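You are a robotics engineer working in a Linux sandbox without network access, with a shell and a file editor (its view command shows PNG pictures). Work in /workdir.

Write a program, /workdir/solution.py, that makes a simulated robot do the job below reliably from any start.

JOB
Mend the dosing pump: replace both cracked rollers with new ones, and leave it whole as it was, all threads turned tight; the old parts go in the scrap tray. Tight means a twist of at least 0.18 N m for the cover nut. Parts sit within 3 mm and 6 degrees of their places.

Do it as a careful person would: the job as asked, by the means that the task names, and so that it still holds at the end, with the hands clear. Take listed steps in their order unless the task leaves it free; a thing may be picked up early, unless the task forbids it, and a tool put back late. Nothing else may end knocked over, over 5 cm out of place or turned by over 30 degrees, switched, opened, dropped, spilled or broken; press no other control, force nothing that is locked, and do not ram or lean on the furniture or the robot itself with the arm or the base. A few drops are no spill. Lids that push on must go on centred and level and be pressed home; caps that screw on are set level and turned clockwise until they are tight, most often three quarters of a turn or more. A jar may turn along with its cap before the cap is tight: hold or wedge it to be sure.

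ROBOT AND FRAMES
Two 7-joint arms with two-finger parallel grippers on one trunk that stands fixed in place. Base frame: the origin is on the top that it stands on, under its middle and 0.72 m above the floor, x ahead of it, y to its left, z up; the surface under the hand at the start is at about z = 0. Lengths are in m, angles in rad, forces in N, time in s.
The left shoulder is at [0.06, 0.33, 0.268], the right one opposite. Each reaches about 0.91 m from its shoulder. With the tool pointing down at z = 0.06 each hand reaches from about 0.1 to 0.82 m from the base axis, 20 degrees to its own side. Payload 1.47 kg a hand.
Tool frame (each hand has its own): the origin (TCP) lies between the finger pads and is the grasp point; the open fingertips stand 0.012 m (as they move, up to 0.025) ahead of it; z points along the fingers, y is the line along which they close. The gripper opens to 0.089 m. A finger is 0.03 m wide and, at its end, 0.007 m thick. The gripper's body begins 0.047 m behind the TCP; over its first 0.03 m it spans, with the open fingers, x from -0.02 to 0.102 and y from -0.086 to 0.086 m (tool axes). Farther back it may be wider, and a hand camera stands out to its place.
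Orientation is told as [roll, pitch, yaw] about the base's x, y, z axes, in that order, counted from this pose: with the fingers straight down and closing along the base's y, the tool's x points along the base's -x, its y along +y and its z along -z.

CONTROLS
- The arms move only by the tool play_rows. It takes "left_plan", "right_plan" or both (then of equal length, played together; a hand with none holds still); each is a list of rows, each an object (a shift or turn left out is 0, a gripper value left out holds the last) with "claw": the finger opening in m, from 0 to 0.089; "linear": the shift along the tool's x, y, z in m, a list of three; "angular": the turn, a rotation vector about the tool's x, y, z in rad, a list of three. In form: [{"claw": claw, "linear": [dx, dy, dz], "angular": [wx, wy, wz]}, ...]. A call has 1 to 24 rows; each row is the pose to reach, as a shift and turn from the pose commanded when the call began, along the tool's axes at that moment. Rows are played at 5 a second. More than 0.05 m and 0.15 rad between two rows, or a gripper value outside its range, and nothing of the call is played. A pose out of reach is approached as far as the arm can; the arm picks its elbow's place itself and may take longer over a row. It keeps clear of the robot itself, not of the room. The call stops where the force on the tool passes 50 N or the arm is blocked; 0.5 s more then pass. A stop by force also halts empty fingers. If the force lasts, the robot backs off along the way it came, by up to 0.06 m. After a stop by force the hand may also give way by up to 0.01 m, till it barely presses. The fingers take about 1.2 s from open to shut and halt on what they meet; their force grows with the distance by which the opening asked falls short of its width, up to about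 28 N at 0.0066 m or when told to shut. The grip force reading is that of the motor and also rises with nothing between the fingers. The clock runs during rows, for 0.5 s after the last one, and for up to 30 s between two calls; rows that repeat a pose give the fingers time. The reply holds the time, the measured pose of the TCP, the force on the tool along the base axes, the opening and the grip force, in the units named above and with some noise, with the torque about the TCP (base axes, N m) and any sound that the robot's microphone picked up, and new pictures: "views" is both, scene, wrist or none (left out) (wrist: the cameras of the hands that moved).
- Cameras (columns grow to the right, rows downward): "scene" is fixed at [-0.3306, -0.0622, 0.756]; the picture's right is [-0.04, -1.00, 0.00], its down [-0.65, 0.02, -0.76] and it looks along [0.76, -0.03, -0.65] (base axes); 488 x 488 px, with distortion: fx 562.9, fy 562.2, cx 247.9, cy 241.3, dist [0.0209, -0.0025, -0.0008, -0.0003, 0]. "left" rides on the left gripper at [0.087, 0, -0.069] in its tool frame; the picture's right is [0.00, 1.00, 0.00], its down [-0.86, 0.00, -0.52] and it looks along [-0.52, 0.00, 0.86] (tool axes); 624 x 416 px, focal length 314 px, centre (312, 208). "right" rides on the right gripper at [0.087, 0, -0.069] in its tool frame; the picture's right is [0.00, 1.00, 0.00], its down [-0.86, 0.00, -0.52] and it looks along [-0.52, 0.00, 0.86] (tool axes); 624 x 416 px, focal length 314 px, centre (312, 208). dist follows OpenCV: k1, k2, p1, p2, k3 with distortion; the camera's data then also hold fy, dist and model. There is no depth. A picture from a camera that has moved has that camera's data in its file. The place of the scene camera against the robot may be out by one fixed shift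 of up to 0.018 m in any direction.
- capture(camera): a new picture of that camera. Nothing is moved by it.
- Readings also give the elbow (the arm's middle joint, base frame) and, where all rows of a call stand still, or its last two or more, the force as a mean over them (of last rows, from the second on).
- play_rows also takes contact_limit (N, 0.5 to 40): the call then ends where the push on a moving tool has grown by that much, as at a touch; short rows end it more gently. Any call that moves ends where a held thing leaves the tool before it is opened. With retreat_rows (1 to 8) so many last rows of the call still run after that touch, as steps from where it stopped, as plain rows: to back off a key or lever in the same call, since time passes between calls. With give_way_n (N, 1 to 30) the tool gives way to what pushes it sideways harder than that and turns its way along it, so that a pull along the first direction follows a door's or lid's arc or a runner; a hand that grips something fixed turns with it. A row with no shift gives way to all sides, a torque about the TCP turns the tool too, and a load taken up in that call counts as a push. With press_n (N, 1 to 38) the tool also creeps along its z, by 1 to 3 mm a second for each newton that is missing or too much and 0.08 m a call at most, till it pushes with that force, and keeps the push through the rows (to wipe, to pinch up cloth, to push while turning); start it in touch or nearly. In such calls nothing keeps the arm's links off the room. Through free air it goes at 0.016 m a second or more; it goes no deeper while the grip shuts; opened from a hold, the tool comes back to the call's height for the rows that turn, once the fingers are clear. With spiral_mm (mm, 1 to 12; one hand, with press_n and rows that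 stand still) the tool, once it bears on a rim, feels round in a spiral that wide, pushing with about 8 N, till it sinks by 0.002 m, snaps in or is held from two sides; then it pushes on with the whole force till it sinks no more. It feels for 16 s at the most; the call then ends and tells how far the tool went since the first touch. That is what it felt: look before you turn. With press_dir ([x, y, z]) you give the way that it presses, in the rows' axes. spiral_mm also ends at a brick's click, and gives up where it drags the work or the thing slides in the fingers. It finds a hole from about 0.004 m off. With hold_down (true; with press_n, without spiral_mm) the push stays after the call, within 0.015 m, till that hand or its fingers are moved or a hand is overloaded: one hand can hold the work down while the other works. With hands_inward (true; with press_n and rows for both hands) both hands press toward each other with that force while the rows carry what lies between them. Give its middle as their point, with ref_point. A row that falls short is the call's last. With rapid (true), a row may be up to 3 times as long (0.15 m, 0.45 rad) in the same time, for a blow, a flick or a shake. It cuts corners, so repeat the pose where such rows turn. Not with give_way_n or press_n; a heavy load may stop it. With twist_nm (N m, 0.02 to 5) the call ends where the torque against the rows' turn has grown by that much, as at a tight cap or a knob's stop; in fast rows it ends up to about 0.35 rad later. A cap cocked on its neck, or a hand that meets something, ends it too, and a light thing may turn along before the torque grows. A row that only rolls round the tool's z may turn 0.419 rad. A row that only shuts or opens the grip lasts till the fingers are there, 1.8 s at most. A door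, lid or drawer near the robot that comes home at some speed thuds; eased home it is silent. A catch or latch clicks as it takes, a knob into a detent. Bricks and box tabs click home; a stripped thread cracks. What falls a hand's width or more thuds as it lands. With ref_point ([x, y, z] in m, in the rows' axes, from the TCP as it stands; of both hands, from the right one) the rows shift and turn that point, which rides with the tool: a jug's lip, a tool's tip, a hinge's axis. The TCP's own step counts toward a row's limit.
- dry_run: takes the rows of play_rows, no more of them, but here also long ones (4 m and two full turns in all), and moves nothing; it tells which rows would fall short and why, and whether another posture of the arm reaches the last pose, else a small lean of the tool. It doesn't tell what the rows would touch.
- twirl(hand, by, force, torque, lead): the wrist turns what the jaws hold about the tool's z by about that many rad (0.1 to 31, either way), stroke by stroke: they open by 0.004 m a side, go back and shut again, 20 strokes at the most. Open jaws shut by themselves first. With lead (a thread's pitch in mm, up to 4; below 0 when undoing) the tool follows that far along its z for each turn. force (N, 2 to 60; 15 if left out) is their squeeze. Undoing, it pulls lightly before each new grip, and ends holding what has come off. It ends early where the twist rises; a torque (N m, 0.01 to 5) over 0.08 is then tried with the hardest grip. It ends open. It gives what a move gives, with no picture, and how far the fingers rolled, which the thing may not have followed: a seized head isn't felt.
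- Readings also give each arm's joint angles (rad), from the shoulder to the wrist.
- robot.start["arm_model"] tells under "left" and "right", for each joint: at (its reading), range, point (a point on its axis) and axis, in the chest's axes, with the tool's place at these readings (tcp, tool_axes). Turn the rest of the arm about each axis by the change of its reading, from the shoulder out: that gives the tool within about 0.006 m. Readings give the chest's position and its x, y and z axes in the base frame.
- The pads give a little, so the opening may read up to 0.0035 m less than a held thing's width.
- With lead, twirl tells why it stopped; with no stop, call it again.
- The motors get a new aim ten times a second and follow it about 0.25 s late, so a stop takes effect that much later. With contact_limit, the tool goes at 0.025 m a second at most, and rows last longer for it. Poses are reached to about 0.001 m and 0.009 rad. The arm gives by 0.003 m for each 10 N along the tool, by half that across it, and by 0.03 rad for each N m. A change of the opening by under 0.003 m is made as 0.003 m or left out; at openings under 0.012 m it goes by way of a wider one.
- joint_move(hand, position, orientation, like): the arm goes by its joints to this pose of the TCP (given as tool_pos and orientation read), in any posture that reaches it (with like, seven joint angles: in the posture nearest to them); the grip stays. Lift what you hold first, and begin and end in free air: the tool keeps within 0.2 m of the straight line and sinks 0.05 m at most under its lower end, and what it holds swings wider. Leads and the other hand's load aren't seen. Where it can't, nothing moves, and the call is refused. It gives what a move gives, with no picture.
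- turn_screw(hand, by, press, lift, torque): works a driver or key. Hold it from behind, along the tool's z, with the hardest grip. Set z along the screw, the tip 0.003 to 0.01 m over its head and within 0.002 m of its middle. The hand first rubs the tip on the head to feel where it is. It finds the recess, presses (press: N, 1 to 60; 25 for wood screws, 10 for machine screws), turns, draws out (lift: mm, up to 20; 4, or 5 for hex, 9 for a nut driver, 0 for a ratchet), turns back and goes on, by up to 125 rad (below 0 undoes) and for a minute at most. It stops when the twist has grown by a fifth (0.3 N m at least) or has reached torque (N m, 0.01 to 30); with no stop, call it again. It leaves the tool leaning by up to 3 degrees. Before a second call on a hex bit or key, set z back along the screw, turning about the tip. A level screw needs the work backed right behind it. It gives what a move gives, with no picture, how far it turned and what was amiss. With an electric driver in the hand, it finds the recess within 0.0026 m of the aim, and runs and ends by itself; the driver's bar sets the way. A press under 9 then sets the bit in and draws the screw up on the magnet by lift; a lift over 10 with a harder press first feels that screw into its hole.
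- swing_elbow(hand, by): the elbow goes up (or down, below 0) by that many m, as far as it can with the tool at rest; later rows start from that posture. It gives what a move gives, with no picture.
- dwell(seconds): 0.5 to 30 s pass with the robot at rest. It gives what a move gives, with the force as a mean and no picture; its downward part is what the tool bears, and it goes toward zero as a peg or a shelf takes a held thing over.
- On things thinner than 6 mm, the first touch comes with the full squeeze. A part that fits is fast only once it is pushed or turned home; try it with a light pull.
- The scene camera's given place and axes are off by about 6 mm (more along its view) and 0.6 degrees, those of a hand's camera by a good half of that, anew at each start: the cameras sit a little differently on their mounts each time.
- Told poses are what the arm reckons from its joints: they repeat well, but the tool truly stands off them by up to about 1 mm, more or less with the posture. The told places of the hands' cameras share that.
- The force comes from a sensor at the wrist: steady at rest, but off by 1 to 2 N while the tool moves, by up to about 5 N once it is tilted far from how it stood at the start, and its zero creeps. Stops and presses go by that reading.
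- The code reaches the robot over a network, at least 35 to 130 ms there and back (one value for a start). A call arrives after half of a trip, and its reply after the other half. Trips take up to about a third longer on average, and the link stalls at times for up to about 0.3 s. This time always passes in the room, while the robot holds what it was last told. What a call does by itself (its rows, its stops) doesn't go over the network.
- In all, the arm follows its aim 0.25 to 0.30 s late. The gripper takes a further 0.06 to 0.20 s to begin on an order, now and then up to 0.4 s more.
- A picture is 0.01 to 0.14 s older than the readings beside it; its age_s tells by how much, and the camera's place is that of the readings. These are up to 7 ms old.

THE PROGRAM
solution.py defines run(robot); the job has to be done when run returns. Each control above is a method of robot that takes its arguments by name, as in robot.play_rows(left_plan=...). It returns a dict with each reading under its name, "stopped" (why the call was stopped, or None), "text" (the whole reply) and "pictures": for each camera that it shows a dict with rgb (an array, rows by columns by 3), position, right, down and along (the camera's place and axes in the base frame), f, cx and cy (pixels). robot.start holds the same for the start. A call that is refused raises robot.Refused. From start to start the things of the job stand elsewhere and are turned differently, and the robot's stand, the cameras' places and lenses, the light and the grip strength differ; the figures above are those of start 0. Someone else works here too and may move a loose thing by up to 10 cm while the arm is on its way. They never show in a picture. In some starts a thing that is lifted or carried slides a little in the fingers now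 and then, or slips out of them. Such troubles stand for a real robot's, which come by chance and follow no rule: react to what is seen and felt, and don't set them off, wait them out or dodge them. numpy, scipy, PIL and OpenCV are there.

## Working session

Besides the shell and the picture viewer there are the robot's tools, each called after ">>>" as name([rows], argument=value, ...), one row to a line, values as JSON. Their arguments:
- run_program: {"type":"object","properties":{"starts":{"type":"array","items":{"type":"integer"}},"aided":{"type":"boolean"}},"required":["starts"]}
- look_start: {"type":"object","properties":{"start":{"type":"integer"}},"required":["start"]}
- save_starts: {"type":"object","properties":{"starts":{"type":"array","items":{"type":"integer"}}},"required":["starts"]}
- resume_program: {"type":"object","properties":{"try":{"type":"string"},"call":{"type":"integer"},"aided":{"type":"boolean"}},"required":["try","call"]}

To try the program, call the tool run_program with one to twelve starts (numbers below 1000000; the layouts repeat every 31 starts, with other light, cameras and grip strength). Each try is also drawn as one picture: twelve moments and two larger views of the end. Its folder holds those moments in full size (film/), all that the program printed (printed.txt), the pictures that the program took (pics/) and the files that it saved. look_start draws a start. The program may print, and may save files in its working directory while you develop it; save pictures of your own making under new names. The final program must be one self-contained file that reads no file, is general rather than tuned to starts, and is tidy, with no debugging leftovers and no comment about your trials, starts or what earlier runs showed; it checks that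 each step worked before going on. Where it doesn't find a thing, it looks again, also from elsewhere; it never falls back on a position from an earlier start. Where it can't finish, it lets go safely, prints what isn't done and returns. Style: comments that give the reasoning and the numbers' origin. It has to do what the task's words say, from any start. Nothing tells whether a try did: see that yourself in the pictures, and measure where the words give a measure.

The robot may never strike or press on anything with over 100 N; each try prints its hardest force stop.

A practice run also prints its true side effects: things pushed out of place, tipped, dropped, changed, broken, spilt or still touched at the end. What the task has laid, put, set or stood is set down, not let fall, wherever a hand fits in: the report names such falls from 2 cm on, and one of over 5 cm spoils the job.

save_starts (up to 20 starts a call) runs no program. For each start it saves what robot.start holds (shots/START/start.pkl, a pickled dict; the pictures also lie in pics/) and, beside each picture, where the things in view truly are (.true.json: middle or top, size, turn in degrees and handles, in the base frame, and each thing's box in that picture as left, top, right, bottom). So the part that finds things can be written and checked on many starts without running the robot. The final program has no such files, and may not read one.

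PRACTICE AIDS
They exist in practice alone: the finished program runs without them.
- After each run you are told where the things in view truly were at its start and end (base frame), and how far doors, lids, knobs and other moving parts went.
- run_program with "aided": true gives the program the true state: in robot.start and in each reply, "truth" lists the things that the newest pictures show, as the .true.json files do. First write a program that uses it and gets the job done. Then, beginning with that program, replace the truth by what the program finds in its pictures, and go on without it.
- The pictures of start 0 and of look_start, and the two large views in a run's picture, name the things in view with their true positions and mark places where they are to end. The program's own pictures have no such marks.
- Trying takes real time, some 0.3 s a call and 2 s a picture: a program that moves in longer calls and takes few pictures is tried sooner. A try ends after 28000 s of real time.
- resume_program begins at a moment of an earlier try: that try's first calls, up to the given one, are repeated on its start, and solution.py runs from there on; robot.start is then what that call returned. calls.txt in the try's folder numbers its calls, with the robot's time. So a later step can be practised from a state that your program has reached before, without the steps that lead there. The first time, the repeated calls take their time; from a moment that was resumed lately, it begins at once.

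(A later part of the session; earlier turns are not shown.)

```bash
cd /workdir; sed -n 420,800p dev/flow.py
```

```text
        arm, pump = self.arm, self.pump
        if pump and pump.from_wall(place) < 0.2:  # the leaning wrist needs that much
            place = pump.point(pump.local(place)[0], Pump.WALL - 0.2, 0)
        away = np.array([max(place[0], 0.23), place[1]]) - arm.shoulder
        place = at(arm.shoulder + away * max(0.28 / np.linalg.norm(away), 1), height)
        poses = [arm.within_reach(Pose(place, yaw, 0.45)) for yaw in (0, 0.5, -0.5, 1.0, np.pi)]
        self.approach([pose for pose in poses if abs(arm.wrist_for(pose)) < 3.0], 0, None if self.held else 0.04)
        return self.look()

    def look_closely(self, part, place):
        """Up to three close pictures of a place, from sides at least 0.5 rad apart and with nothing in front of it."""
        # The place comes to lie a little over the picture's middle, clear of the fingers.
        camera, sight = np.array([0.087, 0, -0.069]), np.array([-0.42, 0, 0.907])
        views, sides = [], []
        for _ in range(3):
            choices = []
            for yaw, pitch, extra in product(np.radians(range(0, 360, 20)), (0, 0.45, 0.9), (0, 0.07)):
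                pose, distance = Pose(place, yaw, pitch), 0.17 + part.kind.radius + extra
                side = -pose.axes @ sight
                if all(side @ other < np.cos(0.5) for other in sides):
                    hidden = self.clearance(place + np.arange(0.02, 0.2, 0.01)[:, None] * side, part).min() < 0.005
                    pose = pose.moved_to(place - pose.axes @ camera + distance * side)
                    choices.append((pose, 0.1 * extra + 0.02 * hidden + 0.001 * abs(self.arm.wrist_for(pose) - self.arm.wrist)))
            try:
                sides.append(-self.approach(self.ranked(choices, 0.04, least=0.012), 0, 0.04).axes @ sight)
            except NoWay:
                break
            views.append(self.look())
        return views

    def looks(self, places, height=0.36):
        """Pictures from over those of the places that the hand can get to, one by one."""
        for place in places:
            try:
                yield self.look_down_on(place, height)
            except NoWay:
                continue

    def find_pump(self, lookouts):
        self.go([Pose(at(self.arm.aim, max(self.arm.aim[2], 0.38)), self.arm.aimed.yaw)])
        self.views = []
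        for view in self.looks(lookouts, 0.38):
            self.views.append(view)
            pump = spot_pump(view)
            facing = pump.facing(self.views) if pump else 0
            if abs(facing) > 0.3:
                self.pump = Pump(pump.place, pump.yaw + np.pi * (facing < 0))
                return
        raise Failure("the pump is not to be seen")

    def measure_pump(self):
        """Looks at the pump closely from opposite sides, which gives its place and the camera's true mount."""
        views, aside = [], at(unit(self.other.bearing(self.pump.place)), 0)
        for turns in ((1, 0.5, 1.5), (-1, -0.5, -1.5), (0, 2), (2, 0)):
            poses = [Pose(self.pump.point(0, 0, 0.19) + shift * aside, self.pump.yaw + turn * np.pi / 2)
                     for shift in (0, 0.04) for turn in turns]
            try:
                self.approach([pose for pose in poses if abs(self.arm.wrist_for(pose)) < WRIST_END], 0, 0.045)
            except NoWay:
                continue
            views.append(self.look())
            if len(views) >= 2:
                pump, mount, share = fit_pump(views, self.pump, np.zeros(6), 1.0, (20, 10, 5, 3, 3))
                if share > 0.55:
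                    self.pump, self.arm.mount = Pump(pump.place, pump.yaw + np.pi * (pump.facing(views) < 0)), mount
                    return
        raise Failure("the pump's place could not be measured")

    def list_parts(self):
        """The closed pump's parts, at the heights of this model."""
        pump = self.pump

        def part(name, kind, u, v, top, rise, turn=0.0):
            self.parts.append(Part(name, kind, pump.point(u, v, top), pump.yaw + turn, "pump", pump.point(u, v, top), rise))
            return self.parts[-1]

        self.nuts = [part("nut", NUT, side * Pump.STUD, 0, 0.127, 0.020) for side in (-1, 1)]
        self.cover = part("cover", COVER, 0, 0, 0.125, 0.082, np.pi / 2)
        self.cap = part("rotor cap", CAP, 0, Pump.ROTOR, 0.101, 0.020)
        self.bar = part("rotor bar", BAR, 0, Pump.ROTOR, 0.087, 0.027)
        self.old_rollers = [part("cracked roller", OLD_ROLLER, side * Pump.PIN, Pump.ROTOR, 0.077, 0.041) for side in (-1, 1)]

    def loose(self, views, kind, skip=None):
        """Sightings on the bench, best first, that are neither a known thing, nor print, nor twice the same."""
        taken = [solid for solid in self.solids(skip) if solid.top[2] > 0.04] + self.trunk
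        taken += [solid for part in self.parts if part is not skip and part.kind is kind for solid in part.solids()]
        found = []
        for seen in sorted((seen for view in views for seen in sightings(view, kind, skip and skip.floor)),
                           key=lambda seen: -seen.share):
            if (all(solid.beside(seen.top) > 0.002 for solid in taken)
                    and all(np.linalg.norm(seen.top - other.top) > max(0.015, kind.radius) for other in found)
                    and (self.map is None or self.map.look_up(self.map.in_clutter, seen.top) < 0.025)):
                found.append(seen)
        return found

    def survey(self):
        """Finds the tray and the new rollers, and maps the free bench."""
        for view in self.views:
            view.set_mount(self.arm.mount)
        lookouts = [(0.02, -0.02), (-0.3, -0.02), (-0.12, -0.12), (0.05, 0.15), (-0.45, 0.05), (0.08, -0.17), (-0.15, 0.1),
                    (-0.35, -0.15)]
        pump_parts = self.parts
        for count, view in enumerate(self.looks([self.pump.point(u, v, 0) for u, v in lookouts])):
            self.views.append(view)
            if count == 0:
                continue
            self.map, self.parts = None, pump_parts
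            trays = self.loose(self.views, TRAY)[:1]
            known = self.solids() + self.trunk + [Solid(seen.top, seen.yaw, TRAY.half) for seen in trays]
            self.map = BenchMap(self.views, known, self.pump)
            rollers = self.loose(self.views, NEW_ROLLER)[:2]
            if trays and len(rollers) == 2:
                self.tray = Part("scrap tray", TRAY, trays[0].top, trays[0].yaw, "bench")
                self.new_rollers = [Part("new roller", NEW_ROLLER, seen.top, self.pump.yaw, "bench", old.seat, old.rise)
                                    for seen, old in zip(rollers, self.old_rollers)]
                self.parts = pump_parts + [self.tray] + self.new_rollers
                spots = self.free_spots(self.cover)
                if spots:  # the largest part has the first choice
                    self.cover.spot = Solid(at(spots[0][0], COVER.tall), spots[0][1], COVER.base)
                    return
        raise Failure("there is no room on the bench for the cover" if self.tray else
                      "the scrap tray and two new rollers were not all found")

    def free_spots(self, part):
        """(place, heading, cost) on the bare bench with room for a part and the fingers; roomy and near to the pump first."""
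        kind, bench = part.kind, self.map
        kept = [other.spot for other in self.parts if other is not part and other.spot and other.where == "pump"]
        things = self.solids(part) + kept + [Solid(self.tray.top, self.tray.yaw, TRAY.half)]
        gaps = np.min([solid.beside(bench.cells) for solid in things] + [-bench.in_unknown], axis=0)
        trunk = np.min([solid.beside(bench.cells) for solid in self.trunk], axis=0)
        # An arm folds to 0.2 m and, lifting, stretches to 0.69 m; the bench ends 0.37 m before the pump.
        strain = np.max([np.abs(np.linalg.norm(bench.cells[..., :2] - arm.shoulder, axis=2) - 0.445)
                         for arm in (self.arm, self.main_arm)], axis=0)
        handy = (strain < 0.215) & (trunk > 0.09) & (np.abs(self.pump.local(bench.cells)[..., 1]) < 0.26)
        cramped = np.maximum(0.13 - trunk, 0) + np.maximum(0.15 - bench.cells[..., 0], 0) + np.maximum(strain - 0.16, 0)
        way = np.linalg.norm(bench.cells[..., :2] - self.pump.place, axis=2) + 3 * cramped
        yaws, costs = np.radians([0] if kind.round else range(0, 180, 15)), []
        for yaw in yaws:
            foot = Solid(np.zeros(3), yaw, kind.base or kind.half, kind.radius if kind.round else 0)
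            gap, room, even_room, from_trunk = (bench.least_under(image, foot)
                                                for image in (gaps, bench.room, bench.even_room, trunk))
            # On the mat's edge a small part would lean; the cover does so by 1.4 degrees only.
            cost = way + (0.2 if kind is COVER else 0.8) * (even_room < 0.012) + 10 * np.maximum(0.045 - gap, 0)
            costs.append(np.where(handy & (gap > 0.012) & (room > 0) & (from_trunk > 0.02), cost, np.inf))
        costs, spots = np.dstack(costs), []
        for _ in range(20):
            cell = np.unravel_index(np.argmin(costs), costs.shape)[:2]
            spots += [(bench.cells[cell], yaws[k], costs[cell][k]) for k in np.argsort(costs[cell]) if costs[cell][k] < np.inf]
            costs[np.linalg.norm(bench.cells - bench.cells[cell], axis=2) < 0.035] = np.inf
        return spots

    def recognise(self, part, view):
        """Takes the part's place from the picture, if that shows it standing within the 10 cm that it may be moved, or so."""
        near = [seen for seen in self.loose([view], part.kind, part) if np.linalg.norm(seen.top - part.top) < 0.13]
        if not near:  # its patch may run into a neighbour's, or a lean spoil some of its outline
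            near = [seen for seen in [settle(view, part.kind, part.top, part.yaw)] if seen.share > 0.6]
        if near:
            seen = min(near, key=lambda seen: np.linalg.norm(seen.top - part.top))
            if np.linalg.norm(seen.top - part.top) > 0.008:
                part.floor = None
            part.stand(seen.top, seen.yaw)
        return bool(near)

    def clearance(self, points, part):
        """How far points are from the bench and from the known things other than this part."""
        return np.min([solid.distance(points) for solid in self.solids(part) + self.trunk] + [points[..., 2] - MAT / 2], axis=0)

    def resting(self, part, ray, axes):
        """How a part that is turned this way comes to rest when it is let down along a ray (points, downward)."""
        kind, lie = part.kind, Lie(np.zeros(3), axes)
        sunk = -lie.points(kind.skin, kind)[:, 2].min()
        return Lie(ray[np.argmax(np.append(self.clearance(ray - [0, 0, sunk], part)[:-1], 0) <= 0)], axes)

    def doubt(self, part, place):
        """What speaks against a find, in merit.

        Few things get farther than 15 cm, none lies within another (but for a pin), and the fingers may have been there.
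        """
        within = any(solid.distance(place) < 0.002 for solid in self.solids(part) + self.trunk if solid.half.min() > 0.0065)
        return (2 * max(np.linalg.norm(place[:2] - part.top[:2]) - 0.15, 0) + 0.3 * within
                + 0.3 * sum(np.linalg.norm(place - other) < 0.02 for other in part.in_vain))

    def suspects(self, part, view):
        """Where a picture from above shows something like the part, as (merit, place, ray to it), the likeliest first."""
        kind, examination, found = part.kind, Examination([view], part.kind), []
        twins = [other.place for other in self.parts if other is not part and other.kind is kind and other.solids()]
        standing = [view.project(seen.top) for seen in self.loose([view], kind, part)]
        for pixel in standing + list(peaks(patches(view, kind, view.place[2] - 0.04), 0.2)[:60]):
            ray = view.on_plane(pixel, np.arange(0.17, 0.004, -0.001)[:, None])  # nothing rests higher than a perched cover
            place = self.resting(part, ray, np.eye(3)).middle
            if (place[2] < ray[0, 2] and np.linalg.norm(place - view.place) < 0.6
                    and (self.pump.owns(place) or np.linalg.norm(place[:2] - part.top[:2]) < 0.06)
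                    and self.map.look_up(self.map.in_clutter, place) < 0.03
                    and all(np.linalg.norm(place[:2] - top[:2]) > 1.2 * kind.radius for top in twins)):
                starts = [self.resting(part, ray, axes) for axes in attitudes(kind)]
                found.append((examination.best(starts, 4 if kind.round else 8).merit - self.doubt(part, place), place, ray))
        return sorted(found, key=lambda suspect: -suspect[0])

    def examine(self, part, views, ray):
        """How the part lies, by close pictures, if it is somewhere on this ray."""
        kind, examination, free = part.kind, Examination(views, part.kind), self.clearance(ray, part)
        likely = sum(view.at_points(patches(view, kind, 0.17 + kind.radius), ray) for view in views)
        middle = ray[np.argmax(likely - 20 * np.maximum(free - kind.tall, 0) - 9 * (free < 0))]  # not in the air, not in a thing
        starts = [self.resting(part, ray, axes) for axes in attitudes(kind)]
        starts += [examination.nestled(Lie(middle, axes)) for axes in attitudes(kind)]
        if np.linalg.norm(ray - part.seat, axis=1).min() < 0.03:
            starts.append(Lie(part.seat - [0, 0, kind.height / 2], turned(part.seat_yaw)))
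        lies = [examination.top_up(examination.best(starts, 8 if kind.round else 12))]
        if kind is NEW_ROLLER:  # its shaded side has the grey of the bench, so one that stands there is better known by its ring
            lies += [Lie(seen.top - [0, 0, kind.height / 2], np.eye(3), 0.45 + seen.share)
                     for seen in self.loose(views, kind, part) if np.linalg.norm(ray - seen.top, axis=1).min() < 0.02]
        return max(lies, key=lambda lie: lie.merit)

    def lookouts(self, place):
        """Pictures from over a place, first with the camera over it and then the hand, and from all along the bench."""
        yield from self.looks([place + [0.09, 0, 0], place], 0.3)
        along = ((-0.15, 0), (0.08, 0), (-0.35, 0), (-0.15, -0.17), (-0.15, 0.15), (0.08, 0.18), (0.08, -0.17), (-0.6, 0.05))
        yield from self.looks([self.pump.point(u, v, 0) for u, v in along])

    def search(self, part):
        """Finds a part wherever and however it lies.

        A part in clear sight has a merit of 1.35 or more, one half hidden about 1.1, and look-alikes mostly less than 1.
        So a doubtful find counts only when a few more pictures have shown nothing better.
        """
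        part.where, part.floor, tried, far_views, best = "lost", None, [], [], Lie(None, None)
        for count, view in enumerate(self.lookouts(part.top)):
            far_views.append(view)
            fresh = ((place, ray) for merit, place, ray in self.suspects(part, view)
                     if merit > max(best.merit - 0.3, 0.7) and all(np.linalg.norm(place - other) > 0.02 for other in tried))
            for place, ray in islice(fresh, 3):
                views = self.look_closely(part, place)
                tried += [place] * bool(views)
                if len(views) < 2:
                    views += [far for far in far_views if far.in_sight(place)][-3:] or [view]
                lie = self.examine(part, views, ray)
                merit = lie.merit - self.doubt(part, lie.middle) - 0.6 * (len(views) < 2)  # one picture flatters
                best = max(best, lie._replace(merit=merit), key=lambda lie: lie.merit)
                if best.merit > 1.3:
                    break
            if best.merit > max(1.3 - 0.1 * count, 1.0):
                break
        if best.merit < 0.85:
            raise Failure("the %s is not to be seen" % part.name)
        self.note_lie(part, best)

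    @staticmethod
    def note_lie(part, lie):
        """Tells from its lie whether a part is in its seat, stands on the bench or is astray."""
        kind, lowest = part.kind, lie.points(part.kind.skin, part.kind)[:, 2].min()
        # Its height is what the pictures tell least well, but it cannot hover over the bench or be sunk in it.
        if lowest < 0.008:
            lie = lie._replace(middle=lie.middle + [0, 0, np.clip(lowest, 0, MAT + 0.002) - lowest])
        if kind.round:  # the grips count from a level x axis
            lie = lie._replace(axes=Rot.from_euler("xz", [lie.tilt, heading(lie.axes[:, 2:]) + np.pi / 2]).as_matrix())
        elif lie.axes[:2, 0] @ unit(part.yaw) < 0:
            lie = lie._replace(axes=lie.axes * [-1, -1, 1])
        part.lie, part.where, top = lie, "astray", lie.points(np.zeros(3), kind)
        off = top - part.seat - [0, 0, np.clip(top[2] - part.seat[2], 0, THREAD) * (kind is NUT)]
        askew = 0 if kind.round else abs(np.sin(heading(lie.axes) - part.seat_yaw))
        if lie.tilt < 0.15 and np.linalg.norm(off) < 0.0035 and askew < 0.15:
            part.top, part.yaw, part.where = top - off, part.seat_yaw, "pump"
        elif lie.tilt < 0.12 and lowest < MAT + 0.002 and not part.missed:
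            part.stand(at(top, kind.tall + MAT / 2), heading(lie.axes))

    def find_tray(self):
        """Looks for the tray anew; what is in it has gone along."""
        tray = self.tray
        top, yaw = tray.top, tray.yaw
        if not any(self.recognise(tray, view) for view in self.lookouts(top)):
            raise Failure("the scrap tray is not to be seen")
        for part in self.parts:
            if part.where == "tray":
                part.top = tray.top + turned(tray.yaw - yaw) @ (part.top - top)

    def shows(self, part, top, yaw):
        """Whether a new picture shows the part within 4 mm of that place."""
        seen = settle(self.look(), part.kind, top, yaw)
        return seen.share > 0.4 and np.linalg.norm(seen.top - top) < 0.004


# ---------------------------------------------------------------- the job

class Mechanic(Surveyor):
    """The steps of the job."""

    # -------- taking and laying down

    def seat_poses(self, part, lift=0.0):
        """Grips at a part's seat. The fingers close across the rotor, where the pump has room for them."""
        if part.kind is NUT:
            poses = [self.arm.with_wrist(part.seat, wrist) for wrist in (0, 0.8, -0.8, 1.6, -1.6, 2.3, -2.3)]
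        elif part is self.held and not part.kind.round:
            poses = [Pose(part.seat, part.seat_yaw - part.turn + turn) for turn in ((0, np.pi) if part.kind is BAR else (0,))]
        else:
            poses = sorted((Pose(part.seat, part.seat_yaw + turn) for turn in (0, np.pi)),
                           key=lambda pose: abs(self.arm.wrist_for(pose)))
        offset = part.offset if part is self.held else [0, 0, part.kind.hold]
        return [pose.moved_to(part.seat + [0, 0, lift] - pose.axes @ offset) for pose in poses]

    def take_out(self, part):
        """Takes a part that is not screwed on straight up out of the pump."""
        pose = self.approach(self.seat_poses(part), HOVER, part.kind.width + 0.013)
        self.lower_round(part, pose)
        self.close_on(part)
        if self.back_off(part.rise, step=0.005, contact_limit=25):  # the cap pops at under 10 N
            self.go([pose], step=0.005, contact_limit=5)
            self.let_go("pump")
            raise Failure("the %s does not come off" % part.name)

    def hover_over(self, part):
        """Goes to HOVER short of the best grip on a part that stands on the bench, and returns that grip's pose.

        A round part in a corner is gripped with a lean and little play; any other as it was in the pump.
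        """
        kind = part.kind
        if kind.round:
            leans = [(0.0, 0.0)] + [(pitch, shift) for pitch in (-0.35, -0.55, 0.5, 0.9) for shift in (0.0, -0.007, 0.007)]
            choices = [(grip_pose(kind, part.top, yaw, pitch, shift), 0.3 * abs(shift))
                       for yaw in np.radians(range(0, 360, 10)) for pitch, shift in leans]
        else:
            choices = [(grip_pose(kind, part.top, part.yaw + turn), -0.01 * np.cos(turn + part.turn)) for turn in (0, np.pi)]
        return self.open_over(part, choices, kind.width)

    def open_over(self, part, choices, width):
        """Goes to HOVER short of the best of these grips with 9 mm of play for each finger, or else with 4 mm."""
        try:
            return self.approach(self.ranked(choices, width + 0.018, part), HOVER, width + 0.018)
        except NoWay:
            return self.approach(self.ranked(choices, width + 0.008, part), HOVER, width + 0.008)

    def pick_up(self, part):
        """Takes a part from the bench. It may be moved at any time, so it is looked at from above and between the fingers."""
        for _ in range(6):
            pose = self.hover_over(part)
            top, yaw, view = part.top, part.yaw, self.look()
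            if not self.recognise(part, view):
                break
            if np.linalg.norm(part.top - top) < 0.008 and abs(part.yaw - yaw) < 0.2:
                pose = pose._replace(place=pose.place + part.top - top, yaw=pose.yaw + part.yaw - yaw)
                self.go([pose.backed(0.03)], step=0.01)
                self.lower_round(part, pose)
                if self.shows(part, part.top, part.yaw):
                    self.close_on(part)
                    # With its foot on the mat's edge a small part leans by up to 20 degrees, and stays so in the fingers.
                    if part.floor is None and part.kind is not COVER and 0.12 < mat_share(view, part.kind, part.top) < 0.6:
                        part.true_grip = False
                    self.back_off(0.02, step=0.007)
                    return
                self.back_off(HOVER, step=0.015)
        part.lose()

    def lift_out(self, part, pose, width):
        """Grips a part from HOVER short of this pose, and lifts it clear of any pin or stud that it may have caught on.

        It goes straight up or, in a corner, at the slant that leaves the most room.
        """
        self.lower_round(part, pose, 8)  # they may brush past what the part lies against
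        self.close_on(part, width)
        slants = [np.zeros(2)] + [slope * unit(np.radians(angle)) for slope in (0.25, 0.5, 0.8) for angle in range(0, 360, 20)]
        ways = [[pose.moved_to(pose.place + rise * at(slant, 1)) for rise in np.linspace(0.008, max(part.rise, HOVER), 5)]
                for slant in slants]
        room = [np.minimum(np.min(self.room(way, self.outside(width))[::2], axis=0), 0.008) for way in ways]
        order = np.argsort(0.004 * np.linalg.norm(slants, axis=1) - np.min(room, axis=1) - np.mean(room, axis=1))
        way = next((ways[k] for k in order[:12] if self.arm.trial(ways[k])[0]), [pose.backed(HOVER)])
        with suppress(NoWay):  # it is in the hand, however far that has got
            if self.go(way[-1:], step=0.005, contact_limit=15):
                self.lower(pose, 5)
                self.let_go("lost")
                raise Failure("the %s is stuck" % part.name)

    def gather(self, part):
        """Takes a part that lies anyhow."""
        for width, choices in any_grips(part.kind, part.lie):
            with suppress(NoWay):
                return self.lift_out(part, self.open_over(part, choices, width), width)
        raise NoWay("no grip on the %s has room" % part.name)

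    def make_room(self, part):
        """Lays the nearest loose part elsewhere, if it stands within the room that a finger needs."""
        outline = np.vstack([solid.corners() for solid in part.solids()])
```

```bash
cd /workdir; sed -n 800,1135p dev/flow.py
```

```text
        outline = np.vstack([solid.corners() for solid in part.solids()])
        gaps = {other: min(solid.beside(outline).min() for solid in other.solids())
                for other in self.parts if other is not part and other is not self.tray and other.where == "bench"}
        if min(gaps.values(), default=1) > 0.03:
            raise NoWay("nothing loose is in the way of the " + part.name)
        other = min(gaps, key=gaps.get)
        self.pick_up(other)
        self.empty_hand()

    def prise_out(self, part):
        """Takes a part from a tight corner; if neither hand has found room, with fingers that squeeze past what is beside it."""
        kind = part.kind
        play, least = (0.008, 0.001) if part.defeats < 2 else (0.005, -0.0025)
        if part.where == "bench":
            if not all(self.recognise(part, view) for view in self.looks([part.top + [0.09, 0, 0]], 0.3)):
                return part.lose()
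            part.lie, part.where = Lie(part.top - [0, 0, kind.height / 2], turned(part.yaw)), "astray"
        foot = min(self.feet, key=lambda foot: foot.beside(part.place))
        away = at(unit(heading((part.place - foot.top)[:, None])), 0)
        for width, choices in any_grips(kind, part.lie):
            poses = self.tight_grips(part, [pose for pose, _ in choices], width, width + play, least)[:6]
            # The robot's own outline of a foot is up to 3 mm wider than ours; the nearest pose that it allows is the best.
            for shift in np.linspace(0, 0.003, 5):
                with suppress(NoWay):
                    pose = self.approach([pose.moved_to(pose.place + shift * away) for pose in poses], HOVER, width + play)
                    return self.lift_out(part, pose, width)
        raise NoWay("no grip on the %s has room" % part.name)

    def seize(self, part):
        """Takes a part that is neither in its seat nor lost, by the gentlest means that gets at it."""
        for means in (self.pick_up if part.where == "bench" else self.gather, self.make_room, self.prise_out):
            with suppress(NoWay):
                return means(part)
        part.defeats += 1
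        raise NoWay("the fingers cannot get at the " + part.name)

    def fetch(self, part):
        """Has the other hand bring a part that the working hand cannot get at."""
        self.change_hands()
        try:
            for _ in range(4):
                if part.where in ("bench", "astray", "lost"):
                    self.next_step(part)(part)
        finally:
            self.empty_hand()
            self.change_hands()

    def next_step(self, part):
        """The step from wherever the part is toward having it in the fingers or, from there, upright on the bench."""
        return {"pump": self.unscrew if part.kind is NUT else self.take_out, "bench": self.seize, "astray": self.seize,
                "lost": self.search, "hand": self.lay_aside}[part.where]

    def advance(self, part):
        try:
            self.next_step(part)(part)
        except NoWay:
            if part.where not in ("bench", "astray"):
                raise
            self.fetch(part)

    def set_down(self, pose, where):
        """Lowers the held part from over the pose until it stands, and lets go."""
        part = self.held
        # The pose is for the bench itself. On the mat the part stands 3 mm sooner, and it may have slid by 12 mm either way.
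        self.lower(pose.moved_to(pose.place - [0, 0, 0.016]), 3, 0.021)
        short = self.arm.pose.place[2] - pose.place[2]
        if not -0.015 < short < 0.018:
            self.felt.append(Solid(at(pose.place, max(short, 0.01)), 0, (0.015, 0.015)))
            self.back_off(0.03)
            raise Failure("the %s does not come to stand where it should" % part.name)
        self.let_go(where)

    def standing_pose(self, place, yaw):
        """The pose that has the held part as upright as it can be, with it or a finger touching down at that place."""
        part = self.held
        pose = Pose(place, yaw, *part.lean)
        middle = pose.axes @ (part.offset - part.held_axes[:, 2] * part.kind.tall / 2)
        return pose.moved_to(place - at(middle, (self.outside(self.arm.width) @ pose.axes[2]).min()))

    def set_down_at(self, places, opening, back):
        """Goes to `back` short of the best of these (place, yaw, cost) for the held part, and returns that pose."""
        poses = [(self.standing_pose(place, yaw), cost) for place, yaw, cost in places]
        choices = [(pose, cost + 0.001 * abs(self.arm.wrist_for(pose) - self.arm.wrist)) for pose, cost in poses]
        return self.approach(self.ranked(choices, opening, self.held), back)

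    def lay_aside(self, part):
        places = [(spot, yaw, 0.05 * cost) for spot, along, cost in self.free_spots(part)
                  for yaw in (np.radians(range(0, 360, 20)) if part.kind.round else along - part.turn + np.array([0, np.pi]))]
        if not places:
            raise Failure("there is no room on the bench for the " + part.name)
        self.set_down(self.set_down_at(places, self.arm.width + 0.016, 0.025), "bench")
        felt = part.top[2] - part.kind.tall  # the floor's height, if the part has sat in the fingers as was thought
        sure = part.true_grip and -0.002 < felt < MAT + 0.002
        part.floor = MAT * (felt > MAT / 2) if sure else self.map.look_up(self.map.floor, part.top)
        part.top[2] = part.kind.tall + part.floor
        if part.overturned:  # stood up, it may have toppled again or be upside down
            part.where = "lost"

    def empty_hand(self):
        """Lays down what the hand still holds: on a free spot or, failing that, on whatever is right under it."""
        try:
            if self.held:
                self.lay_aside(self.held)
        except (Failure, self.robot.Refused):
            if self.held:
                self.lower(self.arm.aimed.at_height(0.02), 3)
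                self.let_go("lost")

    def scrap(self, part):
        """Sets an old roller down in the tray, whose floor is 4 mm thick."""
        tray, tolerance = self.tray, 0.006
        for _ in range(4):
            places = [(tray.top + turned(tray.yaw) @ [x, y, 0.004 - TRAY.tall], yaw, 0.01 * np.hypot(x, y))
                      for x in np.linspace(-0.045, 0.045, 5) for y in np.linspace(-0.03, 0.03, 3)
                      for yaw in np.radians(range(0, 360, 30))]
            pose = self.set_down_at(places, self.arm.width + 0.013, 0.11)
            top, seen = tray.top, settle(self.look(), TRAY, tray.top, tray.yaw, (8, 4, 3))
            if seen.share > 0.45 and np.linalg.norm(seen.top - top) < tolerance:
                self.go([pose.backed(0.035)])
                self.set_down(pose, "tray")
                return self.check_scrapped(part)
            self.find_tray()
            # From close by, the label on its wall can pass for its outline; the picture from above is the surer one.
            tolerance = 0.02 if np.linalg.norm(tray.top - top) < 0.004 else 0.006
        raise Failure("the scrap tray is never where it was last seen")

    def in_tray(self, part):
        tray = self.tray
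        return Solid(tray.top, tray.yaw, TRAY.half).beside(part.place) < 0 and part.place[2] < tray.top[2] + 0.005

    def check_scrapped(self, part):
        """Makes sure, if need be from other sides, that the roller has stayed in the tray."""
        if not self.shows(part, part.top, part.yaw):
            self.search(part)
            if not self.in_tray(part):
                raise Failure("the %s is not in the scrap tray" % part.name)
            part.top, part.where = at(part.place, 0.031), "tray"

    # -------- putting in

    def check_grip(self, part):
        """A part that has slid in the fingers would miss its pin; in a true grip it is seen within 1.5 mm."""
        pose = self.arm.pose
        top = pose.place + pose.axes @ part.offset
        seen = settle(self.look(), part.kind, top, pose.yaw + part.turn, (12, 6, 3))
        if seen.share > 0.6 and np.linalg.norm(seen.top - top) > 0.0035:
            raise Failure("the %s has slid in the fingers" % part.name)

    def put_in(self, part):
        """Lowers the held part onto its pins, shaft or studs, down to its seat; a nut to where its thread begins."""
        lift = THREAD * (part.kind is NUT)
        pose = self.approach(self.seat_poses(part, lift), part.rise)
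        self.check_grip(part)
        self.arm.heard = ""
        short = self.lower(pose.backed(-0.002), 4, 0.005) - 0.002
        for _ in range(2):
            if short > 0.0025:  # it stands on a tip; the chamfers lead in from 1.5 mm, a spiral from 4 mm
                self.arm.press(6, 5, spiral_mm=4)
                self.check_load()
                short = self.arm.pose.place[2] - pose.place[2]
        # On a tip a part stands 6 mm high or more; in its seat it may seem 3 mm high if the mat was misjudged.
        if short > 0.0045 or (part.kind is CAP and not self.snap()):
            self.go([pose.backed(part.rise)], step=0.005)
            raise Failure("the %s does not go home" % part.name)
        self.let_go("pump")
        self.check_seat(part, lift)

    def snap(self):
        """Presses ever harder until the snap is heard."""
        for force in (12, 18, 24):
            self.arm.press(force, 8)
            self.check_load()
            if "snap" in self.arm.heard:
                return True
        return False

    def check_seat(self, part, lift=0.0):
        """Makes sure, if need be from other sides, that the part has stayed where it was let go."""
        part.top, part.yaw = part.seat + [0, 0, lift], part.seat_yaw
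        if not self.shows(part, part.top, part.yaw):
            self.search(part)
            if part.where != "pump":
                raise Failure("the %s is not in its seat" % part.name)

    # -------- the nuts

    def reach_for(self, nut):
        """Takes the open fingers to a nut on its stud. Returns the wrist's angles at the clockwise and the other end."""
        self.lower_round(nut, self.approach(self.seat_poses(nut, nut.top[2] - nut.seat[2]), HOVER, NUT.width + 0.012))
        ends = [self.arm.wrist - self.arm.free_roll(way) for way in (1, -1)]
        if ends[1] - ends[0] < 1.0:
            raise Failure("the hand has no room to turn at the nut")
        return ends

    def regrip(self, nut, wrist):
        """Opens by 4 mm a side, rolls back to that wrist angle and shuts again."""
        if self.held:
            self.held, nut.where = None, "pump"
            self.arm.grip(NUT.width + 0.008)
        self.arm.roll(self.arm.wrist - wrist)
        self.close_on(nut)

    def screw(self, nut, angle, **options):
        nut.top[2] -= self.arm.roll(angle, LEAD, **options) * LEAD / (2 * np.pi)

    def unscrew(self, nut):
        clockwise, anticlockwise = self.reach_for(nut)
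        for _ in range(80):
            self.regrip(nut, clockwise)
            self.screw(nut, self.arm.wrist - anticlockwise)
            risen = nut.top[2] - nut.seat[2]
            if risen > THREAD + 0.0002:
                here = self.arm.aimed
                if not self.back_off(0.004, step=0.001, contact_limit=5):
                    self.back_off(nut.rise, step=0.005)
                    return
                self.go([here])
            if risen > 2 * THREAD:
                break
        self.let_go("pump")
        nut.top = nut.seat + [0, 0, THREAD / 2]
        raise Failure("the nut does not come off")

    def wind_up(self, nut, end, zero, twists):
        """Turns on in steps, noting the twist after each, until the nut is tight, the stroke ends or nothing bears.

        Tight is the 0.18 N m asked for and three times a reading's noise, thrice over. The pads let the nut
        slip at 0.3 to 0.45 N m, so with a weak grip ten steps of slipping over 0.23 N m have to do.
        """
        idle = 0
        for _ in range(int((self.arm.wrist - end) / 0.15)):
            self.screw(nut, 0.15)
            twists.append(self.arm.read("ft_torque")[2] - zero)
            over = lambda least: sum(twist > least for twist in twists)
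            if over(0.28) >= 3 or (over(0.23) >= 3 and over(0.15) >= 10):
                return True
            idle = 0 if twists[-1] > 0.1 else idle + 1
            if idle > 7:
                break
        return False

    def tighten(self, nut):
        clockwise, anticlockwise = self.reach_for(nut)
        zero, twists = np.mean([self.robot.dwell(seconds=0.5)[self.arm.side + "_ft_torque"][2] for _ in range(3)]), []
        for _ in range(80):
            self.regrip(nut, anticlockwise)
            bears = max(twists[-3:], default=0) > 0.1
            if not bears:
                self.screw(nut, self.arm.wrist - clockwise, twist_nm=0.1)
            if (bears or self.arm.reply["stopped"]) and self.wind_up(nut, clockwise, zero, twists):
                self.let_go("pump")
                return self.check_seat(nut)
            if nut.top[2] < nut.seat[2] - 0.002:
                break
        self.let_go("pump")
        nut.top = nut.seat + [0, 0, THREAD / 2]
        raise Failure("the nut turns without getting tight")

    # -------- whole steps

    def remove(self, part):
        for _ in range(14):
            self.advance(part)
            if part.where == "bench":
                return
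        raise Failure("the %s cannot be laid away" % part.name)

    def discard(self, part):
        for _ in range(14):
            if part.where == "hand":
                return self.scrap(part)
            try:
                self.advance(part)
            except NoWay:  # one that has fallen into a corner of the tray may as well stay there
                if not self.in_tray(part):
                    raise
                part.top, part.where = at(part.place, 0.031), "tray"
                return None
        raise Failure("the %s cannot be gripped" % part.name)

    def fit(self, part):
        for _ in range(14):
            if part.where == "hand" and part.true_grip:
                part.true_grip = False  # if this fails, the next try begins with a new grip
                self.put_in(part)
                return self.tighten(part) if part.kind is NUT else None
            self.advance(part)
        raise Failure("the %s cannot be gripped from above" % part.name)

    def attempt(self, step, *arguments):
        """Does a step, and again from the state that it was left in if it fails."""
        for left in range(4, -1, -1):
            try:
                return step(*arguments)
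            except (Failure, self.robot.Refused, ValueError, cv2.error) as why:  # the last two: a fit with nothing to fit to
                if not left:
                    raise
                print("Trying again:", why)

    def prepare(self):
        """The left hand, which starts over the work, does the job unless a nut lies beyond its reach."""
        side = self.arm.aim[1]
        self.attempt(self.find_pump, [(0.25, side), (0.25, side - 0.15), (0.4, side - 0.1), (0.3, side + 0.2), (0.5, side + 0.1)])
        if max(np.linalg.norm(top[:2] - self.arm.shoulder) for _, top, _ in self.pump.marks()) > 0.69:
            self.change_hands()
            self.main_arm = self.arm
            self.attempt(self.find_pump, [self.pump.point(u, v, 0) for u, v in ((-0.03, -0.02), (0.05, 0), (-0.1, 0.05))])
        else:
            self.park(self.other)
        self.attempt(self.measure_pump)
        self.list_parts()
        self.survey()
        return ([(self.remove, part) for part in self.nuts + [self.cover, self.cap, self.bar]]
                + [(self.discard, part) for part in self.old_rollers]
                + [(self.fit, part) for part in self.new_rollers + [self.bar, self.cap, self.cover] + self.nuts])

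    def leave(self):
        self.empty_hand()
        self.withdraw()


def run(robot):
    mechanic, steps = Mechanic(robot), None
    try:
        steps = mechanic.prepare()
        while steps:
            mechanic.attempt(*steps[0])
            del steps[0]
        print("The pump is mended.")
    except Exception as why:  # whatever it was, the hand must not be left holding a part
        print("Stopped:", why)
        print("Not done:", ", ".join("%s %s" % (step.__name__, part.name) for step, part in steps) if steps else "the whole job")
    try:
        mechanic.leave()
    except (Failure, robot.Refused) as why:
        print("The hand could not be taken clear:", why)
```

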